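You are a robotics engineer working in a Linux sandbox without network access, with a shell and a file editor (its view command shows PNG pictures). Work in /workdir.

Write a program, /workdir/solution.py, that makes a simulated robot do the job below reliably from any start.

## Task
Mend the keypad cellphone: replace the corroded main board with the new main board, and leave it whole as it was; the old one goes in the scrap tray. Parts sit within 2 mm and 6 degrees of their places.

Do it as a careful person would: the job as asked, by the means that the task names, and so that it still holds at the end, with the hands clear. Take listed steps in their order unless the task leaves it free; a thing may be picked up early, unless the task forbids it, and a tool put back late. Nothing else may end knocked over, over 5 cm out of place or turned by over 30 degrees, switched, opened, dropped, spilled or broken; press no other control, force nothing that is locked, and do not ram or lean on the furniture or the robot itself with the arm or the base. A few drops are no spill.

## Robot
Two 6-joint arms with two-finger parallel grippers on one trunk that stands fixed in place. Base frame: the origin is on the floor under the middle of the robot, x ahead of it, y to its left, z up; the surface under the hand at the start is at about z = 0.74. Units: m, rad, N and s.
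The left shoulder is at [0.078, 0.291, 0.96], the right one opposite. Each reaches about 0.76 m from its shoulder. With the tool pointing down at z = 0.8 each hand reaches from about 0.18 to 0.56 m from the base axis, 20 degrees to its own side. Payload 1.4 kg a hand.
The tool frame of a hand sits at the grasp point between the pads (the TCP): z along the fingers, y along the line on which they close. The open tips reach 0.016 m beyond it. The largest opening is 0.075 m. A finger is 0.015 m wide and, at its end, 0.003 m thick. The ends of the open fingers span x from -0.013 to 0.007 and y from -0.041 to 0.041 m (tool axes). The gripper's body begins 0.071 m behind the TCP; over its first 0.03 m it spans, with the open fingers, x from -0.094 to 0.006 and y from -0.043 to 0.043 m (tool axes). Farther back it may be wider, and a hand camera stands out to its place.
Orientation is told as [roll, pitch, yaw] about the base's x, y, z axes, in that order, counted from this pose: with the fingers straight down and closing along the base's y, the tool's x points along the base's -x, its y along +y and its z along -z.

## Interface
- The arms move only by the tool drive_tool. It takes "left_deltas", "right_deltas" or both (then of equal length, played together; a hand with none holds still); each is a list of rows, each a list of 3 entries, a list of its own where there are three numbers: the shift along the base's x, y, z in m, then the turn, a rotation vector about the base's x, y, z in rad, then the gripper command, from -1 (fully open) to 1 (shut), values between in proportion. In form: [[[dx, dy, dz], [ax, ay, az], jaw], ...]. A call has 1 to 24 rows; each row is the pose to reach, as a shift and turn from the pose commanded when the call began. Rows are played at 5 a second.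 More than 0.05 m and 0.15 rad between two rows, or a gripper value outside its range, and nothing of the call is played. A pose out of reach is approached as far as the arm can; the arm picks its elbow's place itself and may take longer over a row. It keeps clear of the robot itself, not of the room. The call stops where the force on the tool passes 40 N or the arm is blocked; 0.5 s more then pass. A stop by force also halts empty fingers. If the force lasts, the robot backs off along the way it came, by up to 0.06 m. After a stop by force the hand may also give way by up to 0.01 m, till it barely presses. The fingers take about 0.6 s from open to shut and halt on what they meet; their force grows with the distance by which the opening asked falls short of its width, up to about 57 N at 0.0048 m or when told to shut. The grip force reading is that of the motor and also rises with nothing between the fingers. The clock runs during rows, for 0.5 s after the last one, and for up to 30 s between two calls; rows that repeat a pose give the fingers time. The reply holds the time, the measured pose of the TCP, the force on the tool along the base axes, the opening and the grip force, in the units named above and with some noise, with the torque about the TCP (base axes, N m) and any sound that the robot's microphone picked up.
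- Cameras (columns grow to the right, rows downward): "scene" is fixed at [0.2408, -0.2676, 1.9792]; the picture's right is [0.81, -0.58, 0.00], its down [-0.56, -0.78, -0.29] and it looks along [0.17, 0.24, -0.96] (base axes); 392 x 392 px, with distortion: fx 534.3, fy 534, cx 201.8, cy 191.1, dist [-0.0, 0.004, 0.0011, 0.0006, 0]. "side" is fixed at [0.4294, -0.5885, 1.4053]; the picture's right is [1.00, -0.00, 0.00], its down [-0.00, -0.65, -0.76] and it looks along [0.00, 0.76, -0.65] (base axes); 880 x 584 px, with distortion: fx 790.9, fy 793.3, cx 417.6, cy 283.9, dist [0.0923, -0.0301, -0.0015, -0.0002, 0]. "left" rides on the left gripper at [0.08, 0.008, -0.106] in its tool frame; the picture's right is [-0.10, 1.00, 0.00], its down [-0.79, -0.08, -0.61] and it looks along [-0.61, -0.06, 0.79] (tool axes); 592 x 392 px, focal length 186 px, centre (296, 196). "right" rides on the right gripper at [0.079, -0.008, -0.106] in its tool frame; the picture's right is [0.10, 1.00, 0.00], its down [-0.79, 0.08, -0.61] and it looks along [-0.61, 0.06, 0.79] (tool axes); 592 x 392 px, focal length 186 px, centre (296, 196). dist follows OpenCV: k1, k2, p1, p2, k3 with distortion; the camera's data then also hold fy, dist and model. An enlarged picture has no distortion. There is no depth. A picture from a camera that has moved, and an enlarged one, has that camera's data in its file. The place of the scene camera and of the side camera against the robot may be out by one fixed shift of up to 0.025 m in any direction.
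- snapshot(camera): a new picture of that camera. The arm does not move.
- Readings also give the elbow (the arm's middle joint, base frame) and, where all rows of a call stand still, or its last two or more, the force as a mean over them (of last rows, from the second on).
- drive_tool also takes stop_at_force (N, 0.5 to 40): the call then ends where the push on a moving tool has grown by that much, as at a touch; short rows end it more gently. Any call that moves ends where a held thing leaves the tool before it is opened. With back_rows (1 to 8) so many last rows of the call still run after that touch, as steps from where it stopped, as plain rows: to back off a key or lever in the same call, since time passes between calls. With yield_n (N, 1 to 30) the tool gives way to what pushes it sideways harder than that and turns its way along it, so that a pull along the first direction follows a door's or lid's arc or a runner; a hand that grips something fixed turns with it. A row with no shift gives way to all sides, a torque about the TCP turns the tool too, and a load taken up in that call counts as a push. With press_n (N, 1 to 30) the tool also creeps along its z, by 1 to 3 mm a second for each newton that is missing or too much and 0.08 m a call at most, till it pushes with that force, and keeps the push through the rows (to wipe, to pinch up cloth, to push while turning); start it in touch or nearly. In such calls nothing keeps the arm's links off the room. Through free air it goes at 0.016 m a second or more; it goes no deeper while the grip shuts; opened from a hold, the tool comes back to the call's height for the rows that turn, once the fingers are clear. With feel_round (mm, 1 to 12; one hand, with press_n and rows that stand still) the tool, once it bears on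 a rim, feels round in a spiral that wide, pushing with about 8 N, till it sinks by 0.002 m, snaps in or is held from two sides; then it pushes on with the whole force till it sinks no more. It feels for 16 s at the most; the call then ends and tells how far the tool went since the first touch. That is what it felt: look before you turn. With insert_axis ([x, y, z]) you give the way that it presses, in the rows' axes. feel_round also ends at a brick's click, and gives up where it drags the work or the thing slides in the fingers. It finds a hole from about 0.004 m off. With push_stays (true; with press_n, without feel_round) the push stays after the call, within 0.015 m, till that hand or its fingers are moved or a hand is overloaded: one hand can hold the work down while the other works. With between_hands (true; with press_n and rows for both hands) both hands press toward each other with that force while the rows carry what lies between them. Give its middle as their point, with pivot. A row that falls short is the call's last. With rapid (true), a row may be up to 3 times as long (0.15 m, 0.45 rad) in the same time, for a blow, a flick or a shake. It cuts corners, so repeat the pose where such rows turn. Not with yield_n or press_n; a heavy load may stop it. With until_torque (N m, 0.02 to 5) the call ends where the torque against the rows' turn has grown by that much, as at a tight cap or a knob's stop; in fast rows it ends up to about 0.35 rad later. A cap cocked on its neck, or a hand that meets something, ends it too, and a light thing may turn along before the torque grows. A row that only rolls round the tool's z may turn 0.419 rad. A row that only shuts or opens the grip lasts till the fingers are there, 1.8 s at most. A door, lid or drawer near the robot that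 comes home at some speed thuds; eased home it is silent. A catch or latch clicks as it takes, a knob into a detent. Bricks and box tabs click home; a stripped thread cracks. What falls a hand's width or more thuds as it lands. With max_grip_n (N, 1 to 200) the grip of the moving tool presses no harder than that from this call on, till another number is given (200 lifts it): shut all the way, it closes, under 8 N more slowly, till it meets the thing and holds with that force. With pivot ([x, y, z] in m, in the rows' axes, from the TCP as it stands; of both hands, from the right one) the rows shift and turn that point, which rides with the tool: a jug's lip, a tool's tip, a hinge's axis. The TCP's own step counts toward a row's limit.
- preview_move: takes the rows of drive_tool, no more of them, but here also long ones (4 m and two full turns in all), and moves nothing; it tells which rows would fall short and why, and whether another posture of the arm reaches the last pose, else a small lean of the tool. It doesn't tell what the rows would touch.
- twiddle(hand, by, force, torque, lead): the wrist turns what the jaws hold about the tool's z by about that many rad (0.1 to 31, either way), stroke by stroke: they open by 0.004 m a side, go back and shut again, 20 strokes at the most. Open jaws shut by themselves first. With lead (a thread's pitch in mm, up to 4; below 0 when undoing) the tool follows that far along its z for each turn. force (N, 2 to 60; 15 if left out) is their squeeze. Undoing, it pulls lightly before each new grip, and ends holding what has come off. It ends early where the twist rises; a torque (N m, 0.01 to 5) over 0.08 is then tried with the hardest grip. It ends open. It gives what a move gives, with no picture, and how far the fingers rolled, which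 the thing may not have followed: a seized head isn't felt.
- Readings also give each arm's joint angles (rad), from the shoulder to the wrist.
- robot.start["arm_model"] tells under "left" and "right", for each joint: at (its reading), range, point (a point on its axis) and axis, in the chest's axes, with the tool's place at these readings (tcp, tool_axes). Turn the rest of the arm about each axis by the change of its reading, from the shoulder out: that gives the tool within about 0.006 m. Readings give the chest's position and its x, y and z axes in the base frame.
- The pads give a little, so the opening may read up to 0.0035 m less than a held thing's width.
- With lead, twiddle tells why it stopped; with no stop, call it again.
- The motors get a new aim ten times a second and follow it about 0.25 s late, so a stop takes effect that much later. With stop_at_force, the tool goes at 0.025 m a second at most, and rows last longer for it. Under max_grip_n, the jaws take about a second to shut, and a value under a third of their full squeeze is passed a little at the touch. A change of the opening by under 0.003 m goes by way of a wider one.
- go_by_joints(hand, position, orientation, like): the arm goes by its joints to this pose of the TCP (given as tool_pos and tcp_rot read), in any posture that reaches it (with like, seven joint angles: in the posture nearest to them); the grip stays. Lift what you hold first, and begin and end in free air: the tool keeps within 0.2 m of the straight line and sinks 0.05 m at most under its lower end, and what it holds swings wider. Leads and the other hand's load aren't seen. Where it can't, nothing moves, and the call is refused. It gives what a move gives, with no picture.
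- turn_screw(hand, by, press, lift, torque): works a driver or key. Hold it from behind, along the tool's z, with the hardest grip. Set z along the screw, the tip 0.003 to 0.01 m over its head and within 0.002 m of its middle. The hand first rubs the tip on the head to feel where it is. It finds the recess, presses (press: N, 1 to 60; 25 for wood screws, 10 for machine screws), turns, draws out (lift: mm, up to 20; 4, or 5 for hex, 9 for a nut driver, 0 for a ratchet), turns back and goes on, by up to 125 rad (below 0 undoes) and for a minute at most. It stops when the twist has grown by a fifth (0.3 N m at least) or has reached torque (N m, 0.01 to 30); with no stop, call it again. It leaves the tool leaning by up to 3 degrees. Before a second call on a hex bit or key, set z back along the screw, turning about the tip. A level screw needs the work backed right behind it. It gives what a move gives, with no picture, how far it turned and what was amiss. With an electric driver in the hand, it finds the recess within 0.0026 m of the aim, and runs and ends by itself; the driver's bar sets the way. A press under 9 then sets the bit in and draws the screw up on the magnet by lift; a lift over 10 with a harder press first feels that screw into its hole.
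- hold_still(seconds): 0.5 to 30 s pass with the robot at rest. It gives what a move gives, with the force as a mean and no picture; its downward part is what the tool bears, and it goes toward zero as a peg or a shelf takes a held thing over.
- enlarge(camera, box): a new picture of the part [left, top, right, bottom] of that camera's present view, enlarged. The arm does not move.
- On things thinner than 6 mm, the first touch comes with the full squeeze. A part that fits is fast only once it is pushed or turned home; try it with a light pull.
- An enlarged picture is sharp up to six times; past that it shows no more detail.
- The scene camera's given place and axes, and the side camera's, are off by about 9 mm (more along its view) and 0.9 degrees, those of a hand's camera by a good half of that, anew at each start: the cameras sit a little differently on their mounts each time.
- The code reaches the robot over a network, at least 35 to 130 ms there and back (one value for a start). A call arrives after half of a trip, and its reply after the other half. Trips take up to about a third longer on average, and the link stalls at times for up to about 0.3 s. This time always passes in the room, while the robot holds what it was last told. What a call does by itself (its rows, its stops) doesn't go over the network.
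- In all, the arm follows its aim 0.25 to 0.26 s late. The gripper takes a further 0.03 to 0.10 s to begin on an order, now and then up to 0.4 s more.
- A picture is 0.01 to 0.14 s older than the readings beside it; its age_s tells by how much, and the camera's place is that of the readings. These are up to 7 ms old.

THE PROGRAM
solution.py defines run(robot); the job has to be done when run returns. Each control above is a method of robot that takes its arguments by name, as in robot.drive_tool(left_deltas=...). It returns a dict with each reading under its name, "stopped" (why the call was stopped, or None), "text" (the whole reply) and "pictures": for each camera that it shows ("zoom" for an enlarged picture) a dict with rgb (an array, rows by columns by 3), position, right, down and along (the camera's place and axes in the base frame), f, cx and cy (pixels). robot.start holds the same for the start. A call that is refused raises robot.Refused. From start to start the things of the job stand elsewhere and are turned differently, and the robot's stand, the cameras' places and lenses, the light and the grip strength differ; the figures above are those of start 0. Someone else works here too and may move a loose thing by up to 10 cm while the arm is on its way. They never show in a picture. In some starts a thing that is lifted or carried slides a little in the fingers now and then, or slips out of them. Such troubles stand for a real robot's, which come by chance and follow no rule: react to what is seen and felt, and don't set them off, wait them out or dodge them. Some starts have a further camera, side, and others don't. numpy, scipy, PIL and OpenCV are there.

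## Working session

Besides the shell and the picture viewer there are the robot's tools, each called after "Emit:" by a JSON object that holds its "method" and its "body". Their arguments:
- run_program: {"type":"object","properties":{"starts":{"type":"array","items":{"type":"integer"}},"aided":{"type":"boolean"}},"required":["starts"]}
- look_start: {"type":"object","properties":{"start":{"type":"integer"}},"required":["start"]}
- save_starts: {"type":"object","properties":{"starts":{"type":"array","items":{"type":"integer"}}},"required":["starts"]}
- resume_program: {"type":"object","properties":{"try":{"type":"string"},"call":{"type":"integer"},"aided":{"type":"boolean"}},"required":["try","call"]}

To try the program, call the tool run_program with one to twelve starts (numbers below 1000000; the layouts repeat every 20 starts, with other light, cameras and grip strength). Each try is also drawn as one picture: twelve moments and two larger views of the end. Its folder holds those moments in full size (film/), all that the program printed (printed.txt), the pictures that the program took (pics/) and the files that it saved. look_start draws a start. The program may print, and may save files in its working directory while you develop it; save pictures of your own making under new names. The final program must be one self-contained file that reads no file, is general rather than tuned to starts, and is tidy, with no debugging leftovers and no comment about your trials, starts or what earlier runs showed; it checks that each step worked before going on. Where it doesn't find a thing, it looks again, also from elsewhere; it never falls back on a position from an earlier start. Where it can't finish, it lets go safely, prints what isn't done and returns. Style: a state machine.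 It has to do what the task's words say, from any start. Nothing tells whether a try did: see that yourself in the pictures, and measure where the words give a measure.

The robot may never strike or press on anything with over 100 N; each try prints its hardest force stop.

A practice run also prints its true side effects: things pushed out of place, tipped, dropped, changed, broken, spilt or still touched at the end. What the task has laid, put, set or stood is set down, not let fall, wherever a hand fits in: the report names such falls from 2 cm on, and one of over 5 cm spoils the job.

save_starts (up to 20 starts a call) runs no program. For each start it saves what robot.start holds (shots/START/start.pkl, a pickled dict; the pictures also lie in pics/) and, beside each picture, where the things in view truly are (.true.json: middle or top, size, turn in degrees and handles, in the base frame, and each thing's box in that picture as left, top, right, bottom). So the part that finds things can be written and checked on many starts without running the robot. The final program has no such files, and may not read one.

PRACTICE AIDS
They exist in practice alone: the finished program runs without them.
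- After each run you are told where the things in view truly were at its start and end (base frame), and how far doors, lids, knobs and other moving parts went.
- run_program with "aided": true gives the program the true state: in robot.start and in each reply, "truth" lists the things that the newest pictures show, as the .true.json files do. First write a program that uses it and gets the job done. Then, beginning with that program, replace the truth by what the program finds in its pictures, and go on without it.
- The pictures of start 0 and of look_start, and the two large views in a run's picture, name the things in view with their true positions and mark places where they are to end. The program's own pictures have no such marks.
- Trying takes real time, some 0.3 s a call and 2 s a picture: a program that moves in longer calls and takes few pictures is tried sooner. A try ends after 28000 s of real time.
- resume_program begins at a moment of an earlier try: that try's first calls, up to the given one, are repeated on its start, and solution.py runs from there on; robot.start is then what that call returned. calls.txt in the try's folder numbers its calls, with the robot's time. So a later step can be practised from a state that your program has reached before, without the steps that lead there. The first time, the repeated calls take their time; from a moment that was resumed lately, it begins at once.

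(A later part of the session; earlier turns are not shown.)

```bash
cd /workdir/dev; cat p5_world.py
```

```text
# ---------------------------------------------------------------- what is where

# seat: the part's pose in the phone, or in the frame for a rider; guide: the height over the seat at which it meets
# the part below; play: how far off it still goes in; lift: the height at which it is carried; handle: where the
# fingertips go; widths: the width of the grip for each yaw of the hand.
Handling = namedtuple("Handling", "seat guide play lift handle widths")
BOARD_HANDLING = Handling(shift(-0.2, 0.4, 24), 5.0, 1.3, 40, (0, 18, 2.0), {90: 26, 0: 20, -90: 26, 180: 20})
HANDLING = {
    COVER: Handling(shift(0, -0.2, 24.1), 11.5, 1.0, 46, (0, 0, 4.5), {90: 54, -90: 54}),
    SPEAKER: Handling(shift(0, 45, 2.7), 4.0, 0.8, 44, (0, 0, 4.5), {90: 22, 0: 16, -90: 22, 180: 16}),
    BATTERY: Handling(shift(0, -23.2, 2.7), 4.0, 0.8, 44, (0, 0, 2.5), {90: 34, -90: 34}),
    FRAME: Handling(shift(0, 0.5, 24.6), 7.0, 0.8, 41, (0, 16, 2.9), {90: 47, -90: 47}),
    NEW: BOARD_HANDLING,
    OLD: BOARD_HANDLING,
}
RIDERS = (BATTERY, SPEAKER)
STACK = (NEW, FRAME, BATTERY, SPEAKER, COVER)
LATCHING = (FRAME, COVER)
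BELOW = {FRAME: (NEW,), COVER: (FRAME, *RIDERS)}


def misfit(part, pose, seat):
    """How far a part's corners are beside their places at the most, and how far above them at the least and most."""
    corners = part.corners(np.eye(4))[::2]
    error = moved(inv(seat) @ pose, corners) - corners
    return np.abs(error[:, :2]).max(), error[:, 2].min(), error[:, 2].max()


def overlap(thing, pose, other, other_pose, margin=0.0):
    """Whether two things overlap as seen from above, the first with a margin round it."""
    outlines = [cv2.convexHull(corners[:, :2].astype(np.float32))
                for corners in (thing.corners(pose, margin), other.corners(other_pose))]
    return cv2.intersectConvexConvex(*outlines)[0] > 5


def find_phone(camera):
    """The holder's pose in the base frame and the camera's pose beside it, from the orange cover; None if not seen."""
    picture = camera.snapshot()
    hue, saturation, value = cv2.split(cv2.cvtColor(np.clip(picture.rgb / 255, 0, 1), cv2.COLOR_RGB2HSV))
    orange = (hue > 10) & (hue < 42) & (saturation > 0.5) & (value > 0.2)
    _, _, stats, middles = cv2.connectedComponentsWithStats(orange.astype(np.uint8))
    blobs = []
    for area, middle in zip(stats[1:, cv2.CC_STAT_AREA], middles[1:]):
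        ray = picture.pose[:3, :3] @ picture.rays(middle)
        depth = (TABLE_HEIGHT + 39 - picture.pose[2, 3]) / min(ray[2], -0.1)
        share = area * (depth / picture.f) ** 2 / (COVER.size[0] * COVER.size[1])
        if 0.25 < share < 3:
            blobs.append((abs(np.log(share)), middle, depth, picture.pose[:3, 3] + depth * ray))
    for _, middle, depth, point in sorted(blobs, key=lambda blob: blob[0])[:4]:
        close = camera.enlarge(middle + np.array([[-1, -1], [1, 1]]) * 120 * picture.f / depth)
        guess = inv(picture.pose) @ shift(*point - 15 * Z)
        cover = locate([close], COVER, [guess], Screen(camera.fingers()), (20, 20, 20, 2, 2, 20), 35, 180, 2.0, 6)
        screen = Screen(camera.fingers(), [(cover.pose, COVER)])
        holder = refine([close], BENCH, cover.pose @ inv(HANDLING[COVER].seat), screen, (3, 3, 3, 1, 1, 1))
        if cover.good and holder.plausible:
            pose = picture.pose @ holder.pose
            pose[:3, 3] += (pose[:3, 3] - picture.pose[:3, 3]) * (
                (TABLE_HEIGHT - pose[2, 3]) / (pose[2, 3] - picture.pose[2, 3]))
            return levelled(pose), inv(holder.pose)
    return None


class World:
    """Where the things are in the bench frame, whose origin is under the middle of the phone.

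    The battery and the loudspeaker ride in their bays of the frame. One that has been shaken out lies on its own,
    or is missing, with only a guess at its place.
    """

    def __init__(self):
        self.lying = {BENCH: np.eye(4), TRAY: shift(255), NEW: shift(135, 0, 7)}
        self.lying.update({part: HANDLING[part].seat for part in (OLD, FRAME, COVER)})
        self.missing = {}
        self.held = self.hand = self.grip = None
        self.overseers = []

    def __getitem__(self, thing):
        if thing is self.held:
            return self.hand.pose @ self.grip
        return self.seat(thing) if self.riding(thing) else {**self.missing, **self.lying}[thing]

    def __setitem__(self, thing, pose):
        self.missing.pop(thing, None)
        if thing is TRAY:
            pose = shift(*pose[:2, 3]) @ turn(Z, (heading(pose) + 90) % 180 - 90)
        self.lying[thing] = pose
        if thing is self.held:
            self.grip = inv(self.hand.pose) @ pose
        elif thing in RIDERS and self.in_seat(thing):
            del self.lying[thing]

    def riding(self, part):
        return part not in self.lying and part not in self.missing

    def model(self, thing):
        if thing is not FRAME:
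            return thing
        return FRAME.carrying([(rider, HANDLING[rider].seat[:3, 3]) for rider in RIDERS if self.riding(rider)])

    def seat(self, part):
        """Where a part belongs; the frame has to pass over the can of the board below it."""
        seat = HANDLING[part].seat
        if part in RIDERS:
            seat = self[FRAME] @ seat
        if part is SPEAKER and not self.riding(part) and abs(heading(inv(seat) @ self[part])) > 90:
            seat = seat @ turn(Z, 180)
        if part is FRAME:
            seat = shift(*np.clip(self[NEW] - HANDLING[NEW].seat, -1, 1)[:2, 3]) @ seat
        return seat

    def in_seat(self, part):
        beside, _, above = misfit(part, self[part], self.seat(part))
        return part not in self.missing and max(beside, above) < (2.1 if part is SPEAKER else 1.7)

    def in_tray(self, part):
        corners = part.corners(inv(self[TRAY]) @ self[part])[::2]
        return bool(np.all(np.abs(corners[:, :2]) < TRAY.size[:2] / 2) and np.ptp(corners[:, 2]) < 16)

    def take(self, hand, part):
        """The part is gripped; what lies loose on it may come along or stay behind."""
        self.lying[part] = self[part]
        self.held, self.hand, self.grip = part, hand, inv(hand.pose) @ self[part]
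        for rider in RIDERS:
            if part is FRAME and rider in self.lying and overlap(part, self[part], rider, self[rider]):
                self.missing[rider] = self.lying.pop(rider)

    def leave(self):
        if self.held:
            self.lying[self.held], self.held = self[self.held], None

    def lose(self):
        """The held part has fallen onto what lies under it."""
        part, pose = self.held, levelled(self[self.held])
        pose[2, 3] = min(pose[2, 3], self.top(pose[:3, 3], 0, part))
        self.lying[part], self.held = pose, None

    def top(self, point, margin, but):
        """The height of the highest thing within a margin round a point."""
        height = 0.0
        for thing in self.lying:
            local = moved(inv(self[thing]), point)
            for low, high in self.model(thing).boxes if thing is not but else ():
                if np.all((local > low - margin)[:2] & (local < high + margin)[:2]):
                    height = max(height, moved(self[thing], [*np.clip(local, low, high)[:2], high[2]])[2])
        return height

    def screen(self, camera, but):
        view = inv(camera.eye)
        return Screen(camera.fingers(),
                      [(view @ self[thing], self.model(thing)) for thing in self.lying if thing is not but])

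    def register(self, hand, pictures, radius):
        """Correct the hand's pose by the holder as its camera sees it. Where the fit is poor it is sought farther
        off and at other heights, but the shorter the way that the hand has gone, the more its readings count."""
        view, screen = inv(hand.eye), self.screen(hand, BENCH)
        filled = any(norm(self[part][:2, 3]) < 45 and self[part][2, 3] < 28 for part in (OLD, NEW, FRAME, COVER))
        model = BENCH if filled else EMPTY_BENCH
        doubt = np.array([1, 1, 1, 0.3, 0.3, 0.3]) * min(0.8 + 0.03 * hand.roamed, radius, 12)
        lead = 1.2 if hand.roamed < 80 else 0.3
        fit = refine(pictures, model, view, screen, doubt) if hand.roamed < 80 else Fit(view)
        for lifts in ([0], [-1, 1, -2, 2]):
            if fit.support < 0.78:
                guesses = [view @ shift(z=lift * (2.5 + radius / 6)) for lift in lifts]
                other = locate(pictures, model, guesses, screen, doubt, radius + 4, radius / 8, 1.5 + radius / 50)
                fit = other if other.merit > fit.merit + lead else fit
        fit.good &= fit.count > 80
        if fit.good:
            hand.correct(inv(fit.pose))
        return fit

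    def glimpse(self, camera, pictures, thing, pose, radius):
        """The best fit of a thing within a radius of a pose."""
        doubt = np.array([1, 1, 1, 0.8, 0.8, 0.8]) * min(radius, 5)
        return locate(pictures, self.model(thing), [inv(camera.eye) @ pose], self.screen(camera, thing), doubt,
                      radius, radius / 2)

    def sight(self, camera, pictures, thing, pose, radius):
        fit = self.glimpse(camera, pictures, thing, pose, radius)
        if fit.good:
            self[thing] = camera.eye @ fit.pose
        return fit

    def look(self, hand, thing, radius=6):
        """Locate the hand, where it has the holder in view, and a thing that should be about where it was."""
        area, distance = thing.corners(self[thing], radius), abs(self[thing][0, 3])
        if distance < 40 and thing not in RIDERS:
            pictures = [hand.close_up(np.vstack([area, BENCH.corners(np.eye(4), 3)]))]
        else:
            pictures = [hand.close_up(area)] + ([hand.snapshot()] if distance < 210 else [])
        if distance < 210:
            self.register(hand, pictures[::-1], radius)
        return self.sight(hand, pictures, thing, self[thing], radius)

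    def scan(self, camera, thing, middle):
        """Search for a thing at any heading and height round a point, then confirm it in a close-up."""
        view = inv(camera.eye)
        picture = camera.close_up(thing.corners(shift(*middle), 110))
        guesses = [view @ shift(*middle, height) for height in ((0,) if thing is TRAY else (3, 16, 29))]
        fit = locate([picture], self.model(thing), guesses, self.screen(camera, thing), (9, 9, 9, 9, 9, 9), 125, 180,
                     min(3.0, thing.size[0] / 15), 8, view @ self[thing])
        pose = camera.eye @ fit.pose
        return fit.count > 25 and self.sight(camera, [camera.close_up(thing.corners(pose, 20))], thing, pose, 8).good

    def scrapped(self, cameras):
        """Whether one of the cameras sees the corroded board lie in the tray; None if none of them sees both."""
        verdict = None
        for camera in cameras:
            if not verdict and all(self.scan(camera, thing, self[TRAY][:2, 3]) for thing in (TRAY, OLD)):
                verdict = self.in_tray(OLD)
        return verdict

    def muster(self, hand):
        """Check that the riders are still in their bays; tells those that aren't."""
        pictures = [hand.close_up(FRAME.corners(self[FRAME], 6))]
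        gone = {rider: self[rider] for rider in filter(self.riding, RIDERS)
                if not self.glimpse(hand, pictures, rider, self[rider], 0.5).good}
        self.missing.update(gone)
        return list(gone)
```

```bash
cd /workdir/dev; sed -n 1,290p p6_task.py
```

```text
# ---------------------------------------------------------------- the job

WAITING_SPOTS = [shift(-110, 0, 7), shift(-190, 5), shift(-265, 5), shift(-190, -80), shift(135, 0, 7)]
SMALL_SPOTS = [shift(-85, -110), shift(-140, -110), shift(0, -120), shift(85, -110)]
TRAY_SPOTS = [shift(-4, -6, 4), shift(-4, -11, 4) @ turn(Z, -14)]
YAW_COSTS = {90: 0, 0: 3, -90: 30, 180: 30}


def grasp_pose(part, yaw, pitch):
    """The tool's pose in the part's frame, with the lowest corner of the fingertips at the handle's height."""
    pose = turn(Z, yaw) @ turn(Y, -pitch) @ DOWN
    tip = moved(pose, Hand.TIP)
    pose[:3, 3] = np.array(HANDLING[part].handle) - [*tip.mean(axis=0)[:2], tip[:, 2].min()]
    return pose


class Repair:
    """The state machine: each state is a method that returns the next state."""
    SETBACKS, ROUNDS = 16, 80

    def __init__(self, robot):
        self.robot, self.world = robot, World()
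        self.hands = [Hand(robot, "left"), Hand(robot, "right")]
        self.hand = self.part = self.purpose = self.place = self.grasp = self.yaw = self.width = self.slack = None
        self.clicked, self.checked, self.unsure = set(), set(), []
        self.setbacks = self.rounds = self.drags = self.tries = 0
        self.deeper, self.failures = Counter(), Counter()

    def run(self):
        state = self.begin
        while state:
            try:
                state = state()
            except (Trouble, self.robot.Refused) as trouble:
                print(f"{state.__name__}: {trouble}")
                self.setbacks += 1
                self.failures[self.part, self.hand, self.yaw] += state in (self.approach, self.reach, self.grip)
                state = None if state == self.give_up else self.recover

    # planning

    def hindrance(self, part, place):
        """The topmost loose part that lies on this one or on the place that it is to go to."""
        world, order = self.world, list(HANDLING)
        for other in order:
            if other in (part, OLD) or other in self.checked or other not in world.lying:
                continue
            higher = (world[other] - world[part])[2, 3] > (-3 if order.index(other) < order.index(part) else 3)
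            if higher and overlap(part, world[part], other, world[other]):
                if part is not FRAME or other not in RIDERS:
                    return other
            elif place is not None and overlap(part, place, other, world[other], 3):
                return other
        return None

    def free_spots(self, part):
        """Places where a part can wait with room for the fingers; the rests are kept for flat parts."""
        world = self.world
        spots = [spot for spot in WAITING_SPOTS if part is not COVER or spot[2, 3] == 0]
        return [spot for spot in (SMALL_SPOTS if part in RIDERS else spots) if not any(
            overlap(part, spot, other, world[other], 14) for other in world.lying if other is not part)]

    def places(self):
        """Where the part may go, the best place first."""
        if self.purpose == "clear":
            return self.free_spots(self.part)
        if self.purpose == "fit":
            return [self.world.seat(self.part)]
        return [self.world[TRAY] @ spot for spot in TRAY_SPOTS]

    def room(self, hand, tool):
        """The arm's room at a pose of the tool; below 0 where the camera or the gripper would hit something."""
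        camera, body = moved(tool, CAMERA_BODY), moved(tool, Hand.BODY)
        clear = (camera[2] - 20 > self.world.top(camera, 25, self.part)
                 and np.all(body[:, 1] < LEAFLET_FOOT + 0.3 * body[:, 2])
                 and moved(hand.as_read(tool), np.vstack([Hand.BODY, Hand.WRIST]))[:, 0].min() > TRUNK_FRONT)
        return hand.room(tool) if clear else -1.0

    def finger_room(self, tool, width):
        """How much wider than the part the fingers can open at this pose without landing on something else."""
        for slack in (12, 8):
            tips = [moved(tool, [x, side * ((width + slack) / 2 + y), z]) for side in (1, -1)
                    for x, y, z in ((4.7, 0, 16), (-4.7, 0, 15), (4.7, 3, 15), (-4.7, 3, 15), (-14, 5, 3), (5, 5, 3))]
            if all(self.world.top(tip, 0.5, self.part) < tip[2] + 0.5 for tip in tips):
                return slack
        return 0

    def plan(self, places, least=0.025, gripping=True):
        """Choose the hand and grasp that serve the part at all these places with at least so much room. Upright
        fingers are best, but a stretched arm is jerky."""
        part, options = self.part, []
        for yaw, width in HANDLING[part].widths.items():
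            slack = self.finger_room(places[0] @ grasp_pose(part, yaw, 0), width) if gripping else 12
            for hand in self.hands if slack else ():
                cost = YAW_COSTS[yaw] + 2 * (12 - slack) + 8 * self.failures[part, hand, yaw]
                options += [(cost + abs(pitch), hand, yaw, pitch, slack) for pitch in range(-18, 58, 3)]
        lowest = np.inf
        for cost, hand, yaw, pitch, slack in sorted(options, key=lambda option: option[0]):
            room, grasp = np.inf if cost < lowest else -1, grasp_pose(part, yaw, pitch)
            for tool in [shift(z=lift) @ place @ grasp for place in places for lift in (0, 32)]:
                room = min(room, self.room(hand, tool)) if room > least else room
            cost += 26 * max(0, 1 - room / 0.22)
            if room > least and cost < lowest:
                self.hand, self.yaw, self.grasp, self.slack, lowest = hand, yaw, grasp, slack, cost
                self.width = HANDLING[part].widths[yaw]
        return lowest < np.inf

    def plan_move(self):
        """Choose a place and a grasp. A part that lies too far round is first turned part of the way, and one that
        leaves no room for the fingers is first dragged into the open."""
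        part, start = self.part, self.world[self.part]
        for least in (0.1, 0.025):
            for self.place in self.places():
                if self.plan([start, self.place], least):
                    return
        self.purpose = "clear"
        for share in (0, 0.5):
            for spot in self.free_spots(part):
                self.place = spot @ turn(Z, share * heading(start))
                if misfit(part, start, self.place)[0] > 25 and self.plan([start, self.place]):
                    return
        self.purpose = "drag"
        if not self.plan([levelled(start)], gripping=False):
            raise Trouble(f"no hand reaches the {part.name}")

    # looking

    def acquaint(self, hand):
        """Calibrate a hand's camera and find the holder with it, from well above the phone."""
        for point, support in (((-20, -60), 0.8), ((40, -70), 0.74), ((-40, -90), 0.68), ((0, -40), 0.6)):
            self.overlook(hand, point)
            if (hand.calibrated or hand.calibrate(support)) and self.world.register(hand, [hand.snapshot()], 55).good:
                for other in self.hands:
                    if not other.registered:
                        other.offset = hand.offset
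                hand.registered = True
                return
        raise Trouble(f"the {hand.name} camera doesn't make out its fingers and the holder")

    def overlook(self, hand, point):
        """Take a hand high over a point, or as near to it as the arm allows; tells whether it can."""
        views = [shift(point[0], point[1] - back, 105) @ turn(Z, 90) @ turn(Y, -pitch) @ DOWN
                 for back in (0, 50, 100) for pitch in range(0, 45, 5)]
        view = next((view for view in views if self.room(hand, view) > 0.05), None)
        if view is not None:
            self.make_way(hand)
            hand.rise(SAFE_HEIGHT)
            hand.go(view, (10, 10, 5), 2)
        return view is not None

    def make_way(self, hand):
        for other in self.hands:
            if other is not hand:
                other.park()

    def find(self, thing):
        """Locate a thing from where the hand is, then from higher up, then with the hand out of the way."""
        world, hand = self.world, self.hand
        middle = world[thing][:2, 3]
        if not hand.parked:
            fit = world.look(hand, thing, 12)
            if fit.good and fit.support > 0.7 or world.scan(hand, thing, middle):
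                return True
        for spot in [middle] + ([world[FRAME][:2, 3]] if thing in RIDERS else []):
            if hand.registered and self.overlook(hand, spot - (0, 40)):
                world.register(hand, [hand.snapshot()], 12)
                if world.scan(hand, thing, spot):
                    return True
        hand.park()
        return any(world.scan(camera, thing, spot) for spot in (middle, (0, -20), (200, -20), (-200, -20))
                   for camera in world.overseers)

    def fitted(self):
        part = self.part
        return self.purpose == "fit" and self.world.in_seat(part) and (part in self.clicked or part not in LATCHING)

    def holding(self):
        return self.world.held is not None and abs(self.hand.opening - self.width) < 3.5

    def check_hold(self):
        if not self.holding():
            raise Trouble(f"the {self.part.name} slipped out of the fingers")

    def watch_held(self):
        """Locate the held part, which may have slid in the fingers; only one that is to be fitted has to be seen."""
        self.check_hold()
        seen = any(self.world.look(self.hand, self.part, radius).good for radius in (6, 16))
        if self.purpose == "fit" and not seen:
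            raise Trouble(f"the {self.part.name} isn't seen in the fingers")

    def check_below(self):
        """Make sure that what the held part is to cover is still in its seat."""
        world, hand = self.world, self.hand
        for part in BELOW.get(self.part, ()):
            fit = world.glimpse(hand, [hand.close_up(part.corners(world[part], 10))], part, world[part], 5)
            raised = fit.good and misfit(part, hand.eye @ fit.pose, world[part])[2] > 3
            if raised or fit.seen > 30 and fit.support < 0.35:
                self.doubt_below(f"the {part.name} isn't in its seat")

    def doubt_below(self, reason):
        """Break off, and have what lies under the held part looked at again."""
        self.checked -= set(BELOW.get(self.part, ()))
        raise Trouble(reason)

    # moving

    def hoist(self):
        """Raise the held part straight up until all of it clears everything; tells whether it got there."""
        hand, world, part = self.hand, self.world, self.part
        height = max(HANDLING[self.part].lift, world.top(world[part][:3, 3], 40, part) + 8)
        for _ in range(4):
            if part.corners(world[part])[:, 2].min() > height - 5:
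                return True
            raised = levelled(world[part])
            raised[2, 3] = height
            hand.go(raised @ inv(world.grip), (5, 2.5, 2.5), 3, 5.0)
            self.watch_held()
        return False

    def over(self, place):
        """Carry the held part to over a place."""
        above = shift(z=HANDLING[self.part].lift - place[2, 3]) @ place
        self.hand.go(above @ inv(self.world.grip), (4, 3, 2), 3, 18.0)

    def lower(self, place):
        """Set the held part on a place; tells whether it met the ground."""
        self.over(place)
        self.hand.go(shift(z=9) @ place @ inv(self.world.grip), (3, 3, 1.5), 3, 8.0)
        return self.holding() and self.hand.touch_down(25)

    def ease_in(self):
        """Push lightly on the held part, and where it rests on a rim pull it toward its seat ever harder until it
        slides. Tells how far it ends beside the seat, and whether it is in."""
        part, world = self.part, self.world
        pull, torque, last = 0.0, np.zeros(3), shift(z=1) @ world[part]
        for _ in range(20):
            beside, _, highest = misfit(part, world[part], self.place)
            if beside < 1.5 and highest < 3.0 or beside > 4.5:
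                break
            way = (moved(self.place, HANDLING[part].handle) - moved(world[part], HANDLING[part].handle))[:2]
            motion, last = (world[part] - last)[:3, 3], world[part]
            if motion[2] < -0.8:
                pull, torque = 0.2 * norm(way), np.zeros(3)
            else:
                slid = norm(motion[:2])
                pull = np.clip(pull + (0.6 if slid < 0.3 else 0.3 * (norm(way) - slid)), 0, 6)
                torque = np.clip(torque + 6000 * gap(world[part], self.place)[3:], -250, 250)
            self.hand.bear(np.r_[pull * way / (norm(way) + 1e-6), -1.8 - 0.3 * pull], torque)
            self.watch_held()
        return beside, beside < 1.5 and highest < 3.0

    def put_aside(self):
        """Set down what is held and take the hand up."""
        hand, world, part = self.hand, self.world, self.part
        if self.holding():
            hand.rise(hand.tip_height + HANDLING[part].lift + 8 - world[part][2, 3])
            spots = [spot for spot in self.free_spots(part) if self.room(hand, spot @ inv(world.grip)) > 0]
            if not (spots and self.lower(min(spots, key=lambda spot: norm((spot - world[part])[:2, 3])))):
                if self.holding():
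                    hand.touch_down(70)
        if world.held:
            self.unsure.append(part)
            if self.holding():
                world.leave()
            else:
                world.lose()
        if not hand.parked:
            hand.set_jaw(max(hand.opening, self.width) + 12)
            hand.rise(SAFE_HEIGHT)

    # states

    def begin(self):
        for hand in self.hands:
            hand.park()
        fixed = [Camera(self.robot, name) for name in ("scene", "side") if name in self.robot.start["pictures"]]
        bench = None
        for camera in fixed + self.hands:
            found = find_phone(camera) if camera in fixed or bench is None else None
            if found:
                bench = found[0] if bench is None else bench
                if camera in fixed:
                    camera.eye = found[1]
                    self.world.overseers.append(camera)
        if bench is None:
            raise Trouble("the phone isn't seen")
        for hand in self.hands:
            hand.bench = bench
```

```bash
cd /workdir/dev; sed -n 291,545p p6_task.py
```

```text
        for thing in (TRAY, NEW):
            any(self.world.scan(camera, thing, self.world[thing][:2, 3]) for camera in self.world.overseers)
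        return self.decide

    def decide(self):
        """Choose the next part to move: whatever hinders the part that is due is cleared away first."""
        self.rounds += 1
        self.part = next((part for part in (OLD, *STACK) if part not in self.checked), None)
        if self.part is None:
            return self.finish
        if self.rounds > self.ROUNDS:
            return self.give_up
        if self.unsure or self.part in self.world.missing:
            self.part = self.unsure.pop() if self.unsure else self.part
            return self.seek
        self.purpose = "scrap" if self.part is OLD else "fit"
        if self.part is OLD and self.world.in_tray(OLD):
            return self.inspect_tray
        hindrance = self.hindrance(self.part, self.places()[0])
        for _ in STACK:
            if hindrance:
                self.part, self.purpose, hindrance = hindrance, "clear", self.hindrance(hindrance, None)
        return self.approach

    def seek(self):
        """Find a part that has fallen. A rider that isn't found may be hidden in the frame, until it is due."""
        part, world = self.part, self.world
        if self.find(part):
            if part is FRAME and not self.hand.parked:
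                self.unsure += world.muster(self.hand)
        elif part not in RIDERS or FRAME in self.checked:
            raise Trouble(f"the {part.name} isn't found")
        return self.decide

    def approach(self):
        """Hover over the part and look at it; this also checks a part that has just been fitted."""
        part, world = self.part, self.world
        checking = self.fitted() and self.plan([world[part]], gripping=False)
        if not checking:
            self.plan_move()
        hand, before = self.hand, world[part]
        hover = shift(z=32) @ levelled(before) @ self.grasp
        self.make_way(hand)
        if not hand.registered:
            self.acquaint(hand)
        if not hand.near(hover, (20, 60, 12)):
            hand.rise(SAFE_HEIGHT)
            hand.go(shift(z=max(0, SAFE_HEIGHT - moved(hover, Hand.TIP)[:, 2].min())) @ hover, (8, 8, 4), 2)
        if not hand.go(hover) and not hand.near(hover, (25, 25, 10)):
            raise Trouble(f"the {hand.name} hand doesn't get over the {part.name}")
        if not self.find(part):
            raise Trouble(f"the {part.name} isn't found")
        if max(map(abs, misfit(part, world[part], before))) > 12 or not hand.near(hover, (25, 25, 10)):
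            return self.decide
        if part is FRAME:
            self.unsure += world.muster(hand)
        if self.fitted() or part is OLD and world.in_tray(OLD):
            self.checked |= {part, *filter(world.riding, RIDERS if part is FRAME else ())}
        if checking or self.unsure or part in self.checked or world.riding(part):
            return self.decide
        return self.drag if self.purpose == "drag" else self.reach

    def drag(self):
        """Put the shut fingers on the part and draw it away from the phone or toward the robot."""
        hand, part, world = self.hand, self.part, self.world
        outward = np.sign(world[part][0, 3])
        way = 28 * np.array([(outward, 0), (0, -1), (outward, -0.7)][self.drags % 3])
        self.drags += 1
        hand.set_jaw(2)
        above = levelled(world[part]) @ self.grasp
        point = moved(world[part], [*HANDLING[part].handle[:2], part.size[2] + 5])
        above[:3, 3] += point - moved(above, Hand.TIP).mean(axis=0)
        hand.go(above, (2, 3, 2), 4, 6.0)
        hand.touch_down(20)
        hand.push(3)
        hand.drive(np.r_[hand.bench[:3, :2] @ way, 0, 0, 0], 4.0)
        hand.rise(hand.tip_height + 32)
        hand.set_jaw(75)
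        world[part] = shift(*0.8 * way) @ world[part]
        self.unsure.append(part)
        return self.decide

    def reach(self):
        """Lower the open fingers round the part's handle, in stages."""
        hand, part, world = self.hand, self.part, self.world
        hand.set_jaw(self.width + self.slack)
        start = world[part]
        for height, within in ((part.size[2] + 3, (1.5, 2.5, 1.2)), (3.5, (1.5, 2, 1.2)), (0, (1.5, 1.0, 1.2))):
            grasp = shift(z=height - self.deeper[part]) @ self.grasp
            for _ in range(5):
                hand.go(world[part] @ grasp, within, 4, 6.0)
                if not world.look(hand, part).plausible:
                    raise Trouble(f"the {part.name} is lost from sight")
                if tilt(inv(start) @ world[part]) > 6 or misfit(part, world[part], start)[0] > 12:
                    world[part] = start
                    raise Trouble(f"the {part.name} has moved under the fingers")
                if hand.near(world[part] @ grasp, np.array(within) * 1.5):
                    break
            else:
                raise Trouble(f"the fingers don't get round the {part.name}")
        return self.grip

    def grip(self):
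        hand, part, world = self.hand, self.part, self.world
        hand.push(2 if part in (OLD, NEW) else -3)
        hand.set_jaw(0, max_grip_n=30)
        if abs(hand.opening - self.width) > 2.5:
            self.deeper[part] += 1.5 * np.sign(self.width - hand.opening)
            raise Trouble(f"the fingers closed to {hand.opening:.0f} mm on the {part.name}")
        world.look(hand, part)
        if part in LATCHING and moved(inv(world[part]) @ hand.pose, Hand.TIP)[:, 2].min() < 0.5:
            self.deeper[part] -= 1
            raise Trouble(f"the fingers are too deep on the {part.name}")
        world.take(hand, part)
        self.clicked.discard(part)
        self.tries = 0
        return self.carry

    def carry(self):
        """Take the part over its place; the height is checked again just before it comes over the phone."""
        world, part = self.world, self.part
        if not self.hoist():
            raise Trouble(f"the {part.name} doesn't come up")
        side = world[part][0, 3]
        if self.purpose == "fit" and abs(side) > 90:
            self.over(shift(np.sign(side) * 68) @ self.place)
            self.watch_held()
            self.hoist()
            self.check_below()
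        for _ in range(3):
            self.over(self.place)
            self.watch_held()
            if self.purpose != "scrap":
                return self.fit if self.purpose == "fit" else self.set_down
            spot = inv(world[TRAY]) @ self.place
            if not any(world.scan(camera, TRAY, world[TRAY][:2, 3]) for camera in [self.hand] + world.overseers):
                break
            self.place = world[TRAY] @ spot
            if norm((self.place - world[part])[:2, 3]) < 20:
                return self.set_down
        raise Trouble("the scrap tray isn't under the hand")

    def set_down(self):
        if not self.lower(self.place):
            self.check_hold()
            raise Trouble(f"the {self.part.name} meets no ground")
        return self.release

    def fit(self):
        """Lower the part by sight until it meets the part below."""
        hand, part, world = self.hand, self.part, self.world
        guide, play = HANDLING[part].guide, HANDLING[part].play
        hand.lag, hand.sounds = np.zeros(6), ""
        self.tries += 1
        for _ in range(20):
            beside, lowest, _ = misfit(part, world[part], self.place)
            if lowest < guide + 0.5:
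                return self.settle
            if hand.lag[2] < -14:
                self.doubt_below(f"the {part.name} meets something above its seat")
            sink = np.clip(0.4 * (lowest - guide), 1.8, 4) if beside < play + 1.5 or lowest > guide + 6 else 0
            height = world[part][2, 3] - self.place[2, 3]
            hand.step(shift(z=height - sink / 0.7) @ self.place @ inv(world.grip), 0.7)
            self.watch_held()
        raise Trouble(f"the {part.name} doesn't get over its seat")

    def settle(self):
        """Ease the part into its seat. One that doesn't go in is lifted off again, or gripped anew if it can lie."""
        part = self.part
        self.hand.lag = np.zeros(6)
        try:
            beside, seated = self.ease_in()
        finally:
            self.hand.bear()
        if seated:
            return self.press
        if part not in LATCHING and beside < 4.5:
            return self.release
        if self.tries < 4:
            return self.carry
        self.doubt_below(f"the {part.name} doesn't go into its seat")

    def press(self):
        hand, part = self.hand, self.part
        for depth in (16, 28) if part in LATCHING else (8,):
            hand.press(depth)
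            if "snap" in hand.sounds or "click" in hand.sounds:
                self.clicked.add(part)
                break
        else:
            self.deeper[part] -= 0.7 * (part in LATCHING)
        hand.bear()
        self.world[part] = self.place
        return self.release

    def release(self):
        hand = self.hand
        self.world.leave()
        hand.sounds = ""
        hand.set_jaw(self.width + 12)
        hand.rise(hand.tip_height + 28)
        if "pop" in hand.sounds:
            self.clicked.discard(self.part)
        if self.part is FRAME:
            self.unsure += self.world.missing
        return self.decide

    def inspect_tray(self):
        """See that the corroded board lies in the tray."""
        world, hand = self.world, self.hand
        hand.park()
        verdict = world.scrapped(world.overseers)
        if not verdict and self.overlook(hand, world[TRAY][:2, 3] - (0, 30)):
            verdict = world.scrapped([hand])
        if not verdict:
            self.unsure.append(OLD)
            raise Trouble("the corroded board isn't seen in the tray")
        self.checked.add(OLD)
        return self.decide

    def recover(self):
        """After a setback: put down what is held, get clear, and go on from what is where."""
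        if self.setbacks > self.SETBACKS:
            return self.give_up
        if self.hand is None:
            return self.begin
        self.put_aside()
        if self.hand.angles[Arm.ELBOW] < Arm.STRAIGHT + 0.05:
            self.hand.park()
        self.unsure = list(self.world.missing) + self.unsure
        return self.decide

    def finish(self):
        """Take the hands away, and look once more into the tray."""
        world = self.world
        for hand in self.hands:
            hand.park()
        if world.scrapped(world.overseers) is False:
            self.checked.discard(OLD)
            return self.inspect_tray
        print("The phone has its new main board and is closed; the corroded board is in the scrap tray.")
        return None

    def give_up(self):
        print("Not in place:", ", ".join(part.name for part in (OLD, *STACK) if part not in self.checked))
        if self.hand:
            self.put_aside()
            self.hand.park()


def run(robot):
    Repair(robot).run()
```

```bash
cd /workdir/dev; cat dbg.py build.sh sm.py fl.py lg.sh rp.py mkres.py; ls /workdir /workdir/dev
```

```text
# ---- dev logging
import time as _t
np.set_printoptions(precision=1,suppress=True,linewidth=220)
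_T={'t':0,'n':0}
def _wrap(cls,name,after):
    f=getattr(cls,name)
    def g(*a,**k):
        r=f(*a,**k); after(r,*a,**k); return r
    g.__name__=name; setattr(cls,name,g)
_locate=locate
_last={}
_rec=[]
def locate(pictures,model,guesses,screen,*a):
    f=_locate(pictures,model,guesses,screen,*a); _last[FRAME if model.name==FRAME.name else model]=f
    _rec.append(dict(n=_T['n'],pics=[(p.seq,p.gains) for p in pictures],model=_nm(model),guesses=guesses,hulls=screen.hulls,things=[(p,_nm(m)) for p,m in screen.things],args=a,pose=f.pose,support=f.support,count=f.count))
    return f
_register=World.register
def _reg2(w,hand,pictures,radius):
    view,screen,ro=inv(hand.eye),w.screen(hand,BENCH),hand.roamed
    f=_register(w,hand,pictures,radius)
    _rec.append(dict(n=_T['n'],pics=[(p.seq,p.gains) for p in pictures],model='reg',guesses=[view],hulls=screen.hulls,things=[(p,_nm(m)) for p,m in screen.things],args=(ro,radius),pose=f.pose,support=f.support,count=f.count))
    return f
World.register=_reg2
_T['p']=0
def _seq(r,*a,**k): r.seq=_T['p']; _T['p']+=1
_wrap(Camera,'snapshot',_seq); _wrap(Camera,'enlarge',_seq)
def _nm(m): return ('frame' if len(m.boxes)>3 else 'bare') if m.name==FRAME.name and m is not FRAME else {BENCH:'bench',EMPTY_BENCH:'empty',COVER:'cover',FRAME:'frame',OLD:'old',NEW:'new',TRAY:'tray',BATTERY:'bat',SPEAKER:'spk'}[m]
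def _look(r,w,hand,thing,radius=6):
    b,f=_last.pop('reg',Fit(0)),_last[thing]
    ref=w.seat(thing) if thing in HANDLING and norm(w[thing][:2,3])<(70 if thing in RIDERS else 40) else np.eye(4)
    print(f"  #{_T['n']} look {_nm(thing)} b{b.support:.2f}/{b.count} p{f.support:.2f}/{f.count}",twist(inv(ref)@w[thing]),'tool',moved(inv(w[thing])@hand.pose,Hand.TIP.mean(0)),f'lag {hand.lag[2]:.0f} Fz',hand.reply[hand.name+'_contact_force'][2],'' if r.good else 'NOT SEEN')
_wrap(World,'look',_look)
def _reg(r,w,hand,p,rad):
    _last['reg']=r
_wrap(World,'register',_reg)
_wrap(World,'muster',lambda r,w,h: print(f"  #{_T['n']} muster {[_nm(m) for m in r]}",[f"{_last[m].support:.2f}/{_last[m].count}" for m in RIDERS if m in _last],''))
_wrap(Repair,'check_below',lambda r,s: print(f"  #{_T['n']} below",[f"{_last[m].support:.2f}/{_last[m].count}" for m in {FRAME: (NEW,), COVER: (FRAME, *RIDERS)}.get(s.part, ())]))
_wrap(World,'scan',lambda r,w,c,t,m: print(f"  #{_T['n']} scan {c.name} {_nm(t)} {r} {_last[t].support:.2f}/{_last[t].count}",twist(w[t])))
def _play(r,h,ch,**k):
    _T['t']=h.reply['time_s']
    x=[x for x in h.reply['text'].split('\n') if not x.startswith(('left_','right_','time_s','chest')) and 'allow a turn' not in x and x.strip()]
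    if x: print(f"  #{_T['n']} >",h.name,str(x)[:260],'F',h.reply[h.name+'_contact_force'])
_wrap(Hand,'play',_play)
_wrap(Hand,'bear',lambda r,h,f=0,t=0: print('  bear',np.round(f,1),np.round(t)))
_wrap(Hand,'calibrate',lambda r,h,q: print('  calibrate',h.name,r,h.mount[:3,3],f"{_last['f'].support:.2f}/{_last['f'].count}"))
_ff=find_fingers
def find_fingers(*a):
    _last['f']=_ff(*a); return _last['f']
_wrap(Repair,'acquaint',lambda r,s,h: print('  bench',twist(h.bench),'offset',h.offset,'lean',twist(h.lean)[3:],f'{_last["reg"].support:.2f}/{_last["reg"].count}'))
_wrap(Repair,'plan',lambda r,s,p,*a,**k: r and print('  plan',s.hand.name,f'yaw {heading(s.grasp@DOWN):.0f} pitch {tilt(s.grasp@DOWN):.0f} room',[round(s.hand.room(q@s.grasp),2) for q in p],s.slack))
for _n in 'begin seek drag approach reach grip carry set_down fit settle press release inspect_tray recover finish give_up'.split():
    def _mk(n,f):
        def g(s):
            _states[_T['n'],n]=_dump(s)
            print(f"#{_T['n']} t={_T['t']:.0f} {n.upper()}",_nm(s.part) if s.part else '',s.purpose or ''); return f(s)
        g.__name__=n; return g
    setattr(Repair,_n,_mk(_n,getattr(Repair,_n)))
_states={}
_ALL=dict(bench=BENCH,empty=EMPTY_BENCH,cover=COVER,frame=FRAME,old=OLD,new=NEW,tray=TRAY,bat=BATTERY,spk=SPEAKER)
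import pickle,io
class _P(pickle.Pickler):
    def persistent_id(s,o):
        if isinstance(o,Model): return _nm(o)
        if isinstance(o,_Count): return 'robot'
        if isinstance(o,Picture): return 'pic'
        if isinstance(o,dict) and 'text' in o: return 'reply'
        if isinstance(o,Camera): return 'cam:'+o.name
def _dump(s):
    b=io.BytesIO(); cams=s.hands+s.world.overseers
    _P(b).dump((dict(vars(s),world=None),vars(s.world),{c.name:{k:v for k,v in vars(c).items() if k not in('arm','wide')} for c in cams},{c.name:(c.wide.gains,c.wide.f,c.wide.centre,c.wide.width,c.wide.height) for c in cams})); return b.getvalue()
def _load(robot,blob):
    cams={n:(Hand if n in('left','right') else Camera).__new__(Hand if n in('left','right') else Camera) for n in('left','right','scene','side')}
    class U(pickle.Unpickler):
        def persistent_load(s,p): return _ALL[p] if p in _ALL else cams[p[4:]] if p[:4]=='cam:' else dict(robot=robot,reply=robot.start).get(p)
    a,w,c,pics=U(io.BytesIO(blob)).load()
    s=Repair.__new__(Repair); vars(s).update(a); s.world=World(); vars(s.world).update(w)
    for k,v in dict(tries=0,failures=Counter(),yaw=90).items(): vars(s).setdefault(k,v)
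    for n in c:
        cams[n].roamed=0
        vars(cams[n]).update(c[n]); p=cams[n].wide=Picture.__new__(Picture); p.gains,p.f,p.centre,p.width,p.height=pics[n]
        if n in('left','right'): cams[n].arm=Arm(_START,n)
    return s
_RESUME=None
class _Count:
    def __init__(s,r): s._r=r; s.start=r.start; s.Refused=r.Refused
    def __getattr__(s,n):
        def f(**k):
            r=getattr(s._r,n)(**k); _T['n']+=1; return r
        return f
_print=print; _log=[]
def print(*a): _log.append(' '.join(str(x) for x in a))
def run(robot):
    try:
        if _RESUME:
            s=_load(_Count(robot),_RESUME[1]); s.begin=getattr(s,_RESUME[0]); s.run()
        else: Repair(_Count(robot)).run()
    finally:
        pickle.dump(_rec,open('rec.pkl','wb')); pickle.dump(_states,open('states.pkl','wb'))
        if not _RESUME: pickle.dump({k:robot.start[k] for k in('arm_model','chest position','chest axes')},open('start.pkl','wb'))
        open('log.txt','w').write('\n'.join(_log)+'\n')
        _print('\n'.join(l for l in _log if not l.startswith(('#','  ')))[-420:])
#!/bin/bash
cd /workdir/dev; cat p1_base.py p2a_model.py p2b_parts.py p3_vision.py p4_arm.py p5_world.py p6_task.py "$@" > ../solution.py; python3 -m pyflakes ../solution.py 2>/dev/null; python3 -c "import sys; sys.path.insert(0,'/workdir'); import solution"
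# one-line-per-state summary of runs
import sys,glob,re
for a in sys.argv[1:]:
  for d in sorted(glob.glob(f'/workdir/runs/{a}*')):
    try: L=open(d+'/log.txt').read().splitlines()
    except FileNotFoundError: print(d,'no log'); continue
    out=[];cur=None
    for l in L:
        if l.startswith('#'):
            w=l.split(); out.append([w[2][:3]+(':'+w[3][:3] if len(w)>3 and w[2] in('APPROACH',) else '')+(w[0] if w[2] in ('APPROACH','FIT') else ''),0,''])
        elif ' look ' in l: out[-1][1]+=1; out[-1][2]+='?'*('NOT SEEN' in l)
        elif ' scan ' in l: out[-1][2]+='s' if 'True' in l else 'S'
        elif ' bear ' in l: pass
        elif 'plan' in l: w=l.split(); out[-1][2]+=f'({w[1][0]}{w[3]}/{w[5]})'
        elif ' > ' in l:
            m=re.search(r"heard: ([a-z ,]*)",l); out[-1][2]+=f"<{m.group(1)}>" if m else ''
            if 'stopped' in l or not m: out[-1][2]+='<'+l.split('[',1)[1][:90]+'>'
        elif 'calibrate' in l: out[-1][2]+='c'+l.split()[-1]+('' if 'True' in l else '!')
        elif not l.startswith(' '): out[-1][2]+=' {'+l[:90]+'}'
    print(d.split('/')[-1],' '.join(f'{a}{"." +str(b) if b>1 else ""}{c}' for a,b,c in out)); print()
# compact FIT/SETTLE traces
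import sys,glob,re
for d in sorted(glob.glob(f'/workdir/runs/{sys.argv[1]}*')):
    on=False; out=''
    for l in open(d+'/log.txt'):
        if l.startswith('#'):
            w=l.split(); on=w[2] in('FIT','SETTLE')
            if w[2]=='FIT': out+=f'\n{w[0]} {w[3]}:'
            if w[2]=='SETTLE': out+=' ||'
            if w[2] in('PRESS','RECOVER') : out+=' '+w[2][:3]
        elif l.startswith('OK'): on=False
        elif on and ' look ' in l:
            v=re.search(r'\[([^]]*)\]',l).group(1).split(); v=[float(x) for x in v]; out+=f' ({v[0]:.1f},{v[1]:.1f},{v[2]:.1f}'+(f';{v[3]:.1f},{v[4]:.1f},{v[5]:.1f}' if max(map(abs,v[3:]))>.75 else '')+')'+'?'*('NOT' in l)
        elif on and ' bear ' in l and '[' in l:
            v=[float(x) for x in re.search(r'\[([^]]*)\]',l).group(1).split()]; out+=f' p{(v[0]**2+v[1]**2)**.5:.1f}'
        elif on and 'heard' in l: out+=' '+re.search(r'heard: (\w+)',l).group(1)
    print(d[-12:],out)
#!/bin/bash
# lg.sh RUNPREFIX [from-pattern] [n]  : compact log
f=$(ls -d /workdir/runs/$1* | head -1)/log.txt
awk -v p="${2:-BEGIN}" '$0~p{f=1} f' $f | sed 's/  */ /g; s/look //; s/\[ /[/g' | cut -c1-170 | head -${3:-400}
# replay helpers: R=Run(n); R.show([(call,'old'),...])
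from vt import *
import pickle
FULL=FRAME.carrying([(BATTERY,np.array([0,-23.2,2.7])),(SPEAKER,np.array([0,45,2.7]))])
MOD=dict(bench=BENCH,empty=EMPTY_BENCH,reg=BENCH,cover=COVER,frame=FULL,bare=FRAME,old=OLD,new=NEW,tray=TRAY,bat=BATTERY,spk=SPEAKER)
class Run:
    def __init__(s,n):
        s.d=rd(n); s.rec=pickle.load(open(s.d+'/rec.pkl','rb'))
        s.files=[f[:-4] for f in sorted(glob.glob(s.d+'/pics/*.png'),key=lambda f:int(os.path.basename(f).split('_')[0])) if '/000_' not in f]
    def get(s,n,m): return [r for r in s.rec if r['n']==n and r['model']==m][-1]
    def pics(s,r): return [Picture(shot(s.files[q]),g) for q,g in r['pics']]
    def screen(s,r,M=MOD): return Screen(r['hulls'],[(p,M[m]) for p,m in r['things']])
    def again(s,r,M=MOD): return locate(s.pics(r),M[r['model']],r['guesses'],s.screen(r,M),*r['args'])
    def im(s,n,ms,k=1.35,wide=False,redo=False):
        im=None
        for m in ms.split():
            r=s.get(n,m); p=sorted(s.pics(r),key=lambda p:p.f*(1 if wide else -1))[0]
            pose=r['pose']
            if redo: f=s.again(r); pose=f.pose; print(n,m,round(f.support,2),f.count)
            a=draw(p,[(MOD[m],pose)],s.screen(r),k)
            if im is None: im=a; base=draw(p,[],None,k)
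            else: d=(a!=base).any(2); im[d]=a[d]
        cv2.putText(im,f'#{n}',(4,16),0,.5,(0,255,255),1); return im
if __name__=='__main__':
    R=Run(int(sys.argv[1]) if sys.argv[1].isdigit() else sys.argv[1])
    save([R.im(int(a.split(':')[0]),a.split(':')[1].replace(',',' '),float(os.environ.get('K',1.35)),'w' in a.split(':')[2:],'r' in a.split(':')[2:]) for a in sys.argv[2:]],int(os.environ.get('C',2)))
# mkres.py RUNDIR call state -> res.py (append after dbg.py)
import sys,pickle,glob
d=glob.glob('/workdir/runs/'+sys.argv[1])[0]; S=pickle.load(open(d+'/states.pkl','rb'))
open('res.py','w').write(f"\n_RESUME=({sys.argv[3]!r},{S[int(sys.argv[2]),sys.argv[3]]!r})\n_START=pickle.loads({open(d+'/start.pkl','rb').read()!r})\n")
/workdir:
dev
pics
runs
shots
solution.py
start0

/workdir/dev:
a1.py
a10.py
a2.py
a3.py
a4.py
a5.py
a6.py
a7.py
a8.py
a9.py
build.sh
cal.pkl
dbg.py
e1.py
e10.py
e11.py
e2.py
e3.py
e4.py
e5.py
e6.py
e7.py
e8.py
e9.py
e_a.py
e_b.py
e_c.py
e_d.py
ed.py
fl.py
geo.py
kin.py
lg.sh
lib.py
lib0.py
mk.sh
mkres.py
mont.py
opt.py
p1_base.py
p2a_model.py
p2b_parts.py
p3_vision.py
p4_arm.py
p4_old.py
p5_world.py
p6_task.py
rp.py
sm.py
t1.py
t2.py
t3.py
t4.py
t5.py
v1
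v2
v3
v4
v5
vt.py
x1.py
x2.py
x3.py
x4.py
x5.py
y1.py
y10.py
y2.py
y3.py
y4.py
y5.py
y6.py
y7.py
y8.py
y9.py
z1.py
z2.py
z3.py
z4.py
```

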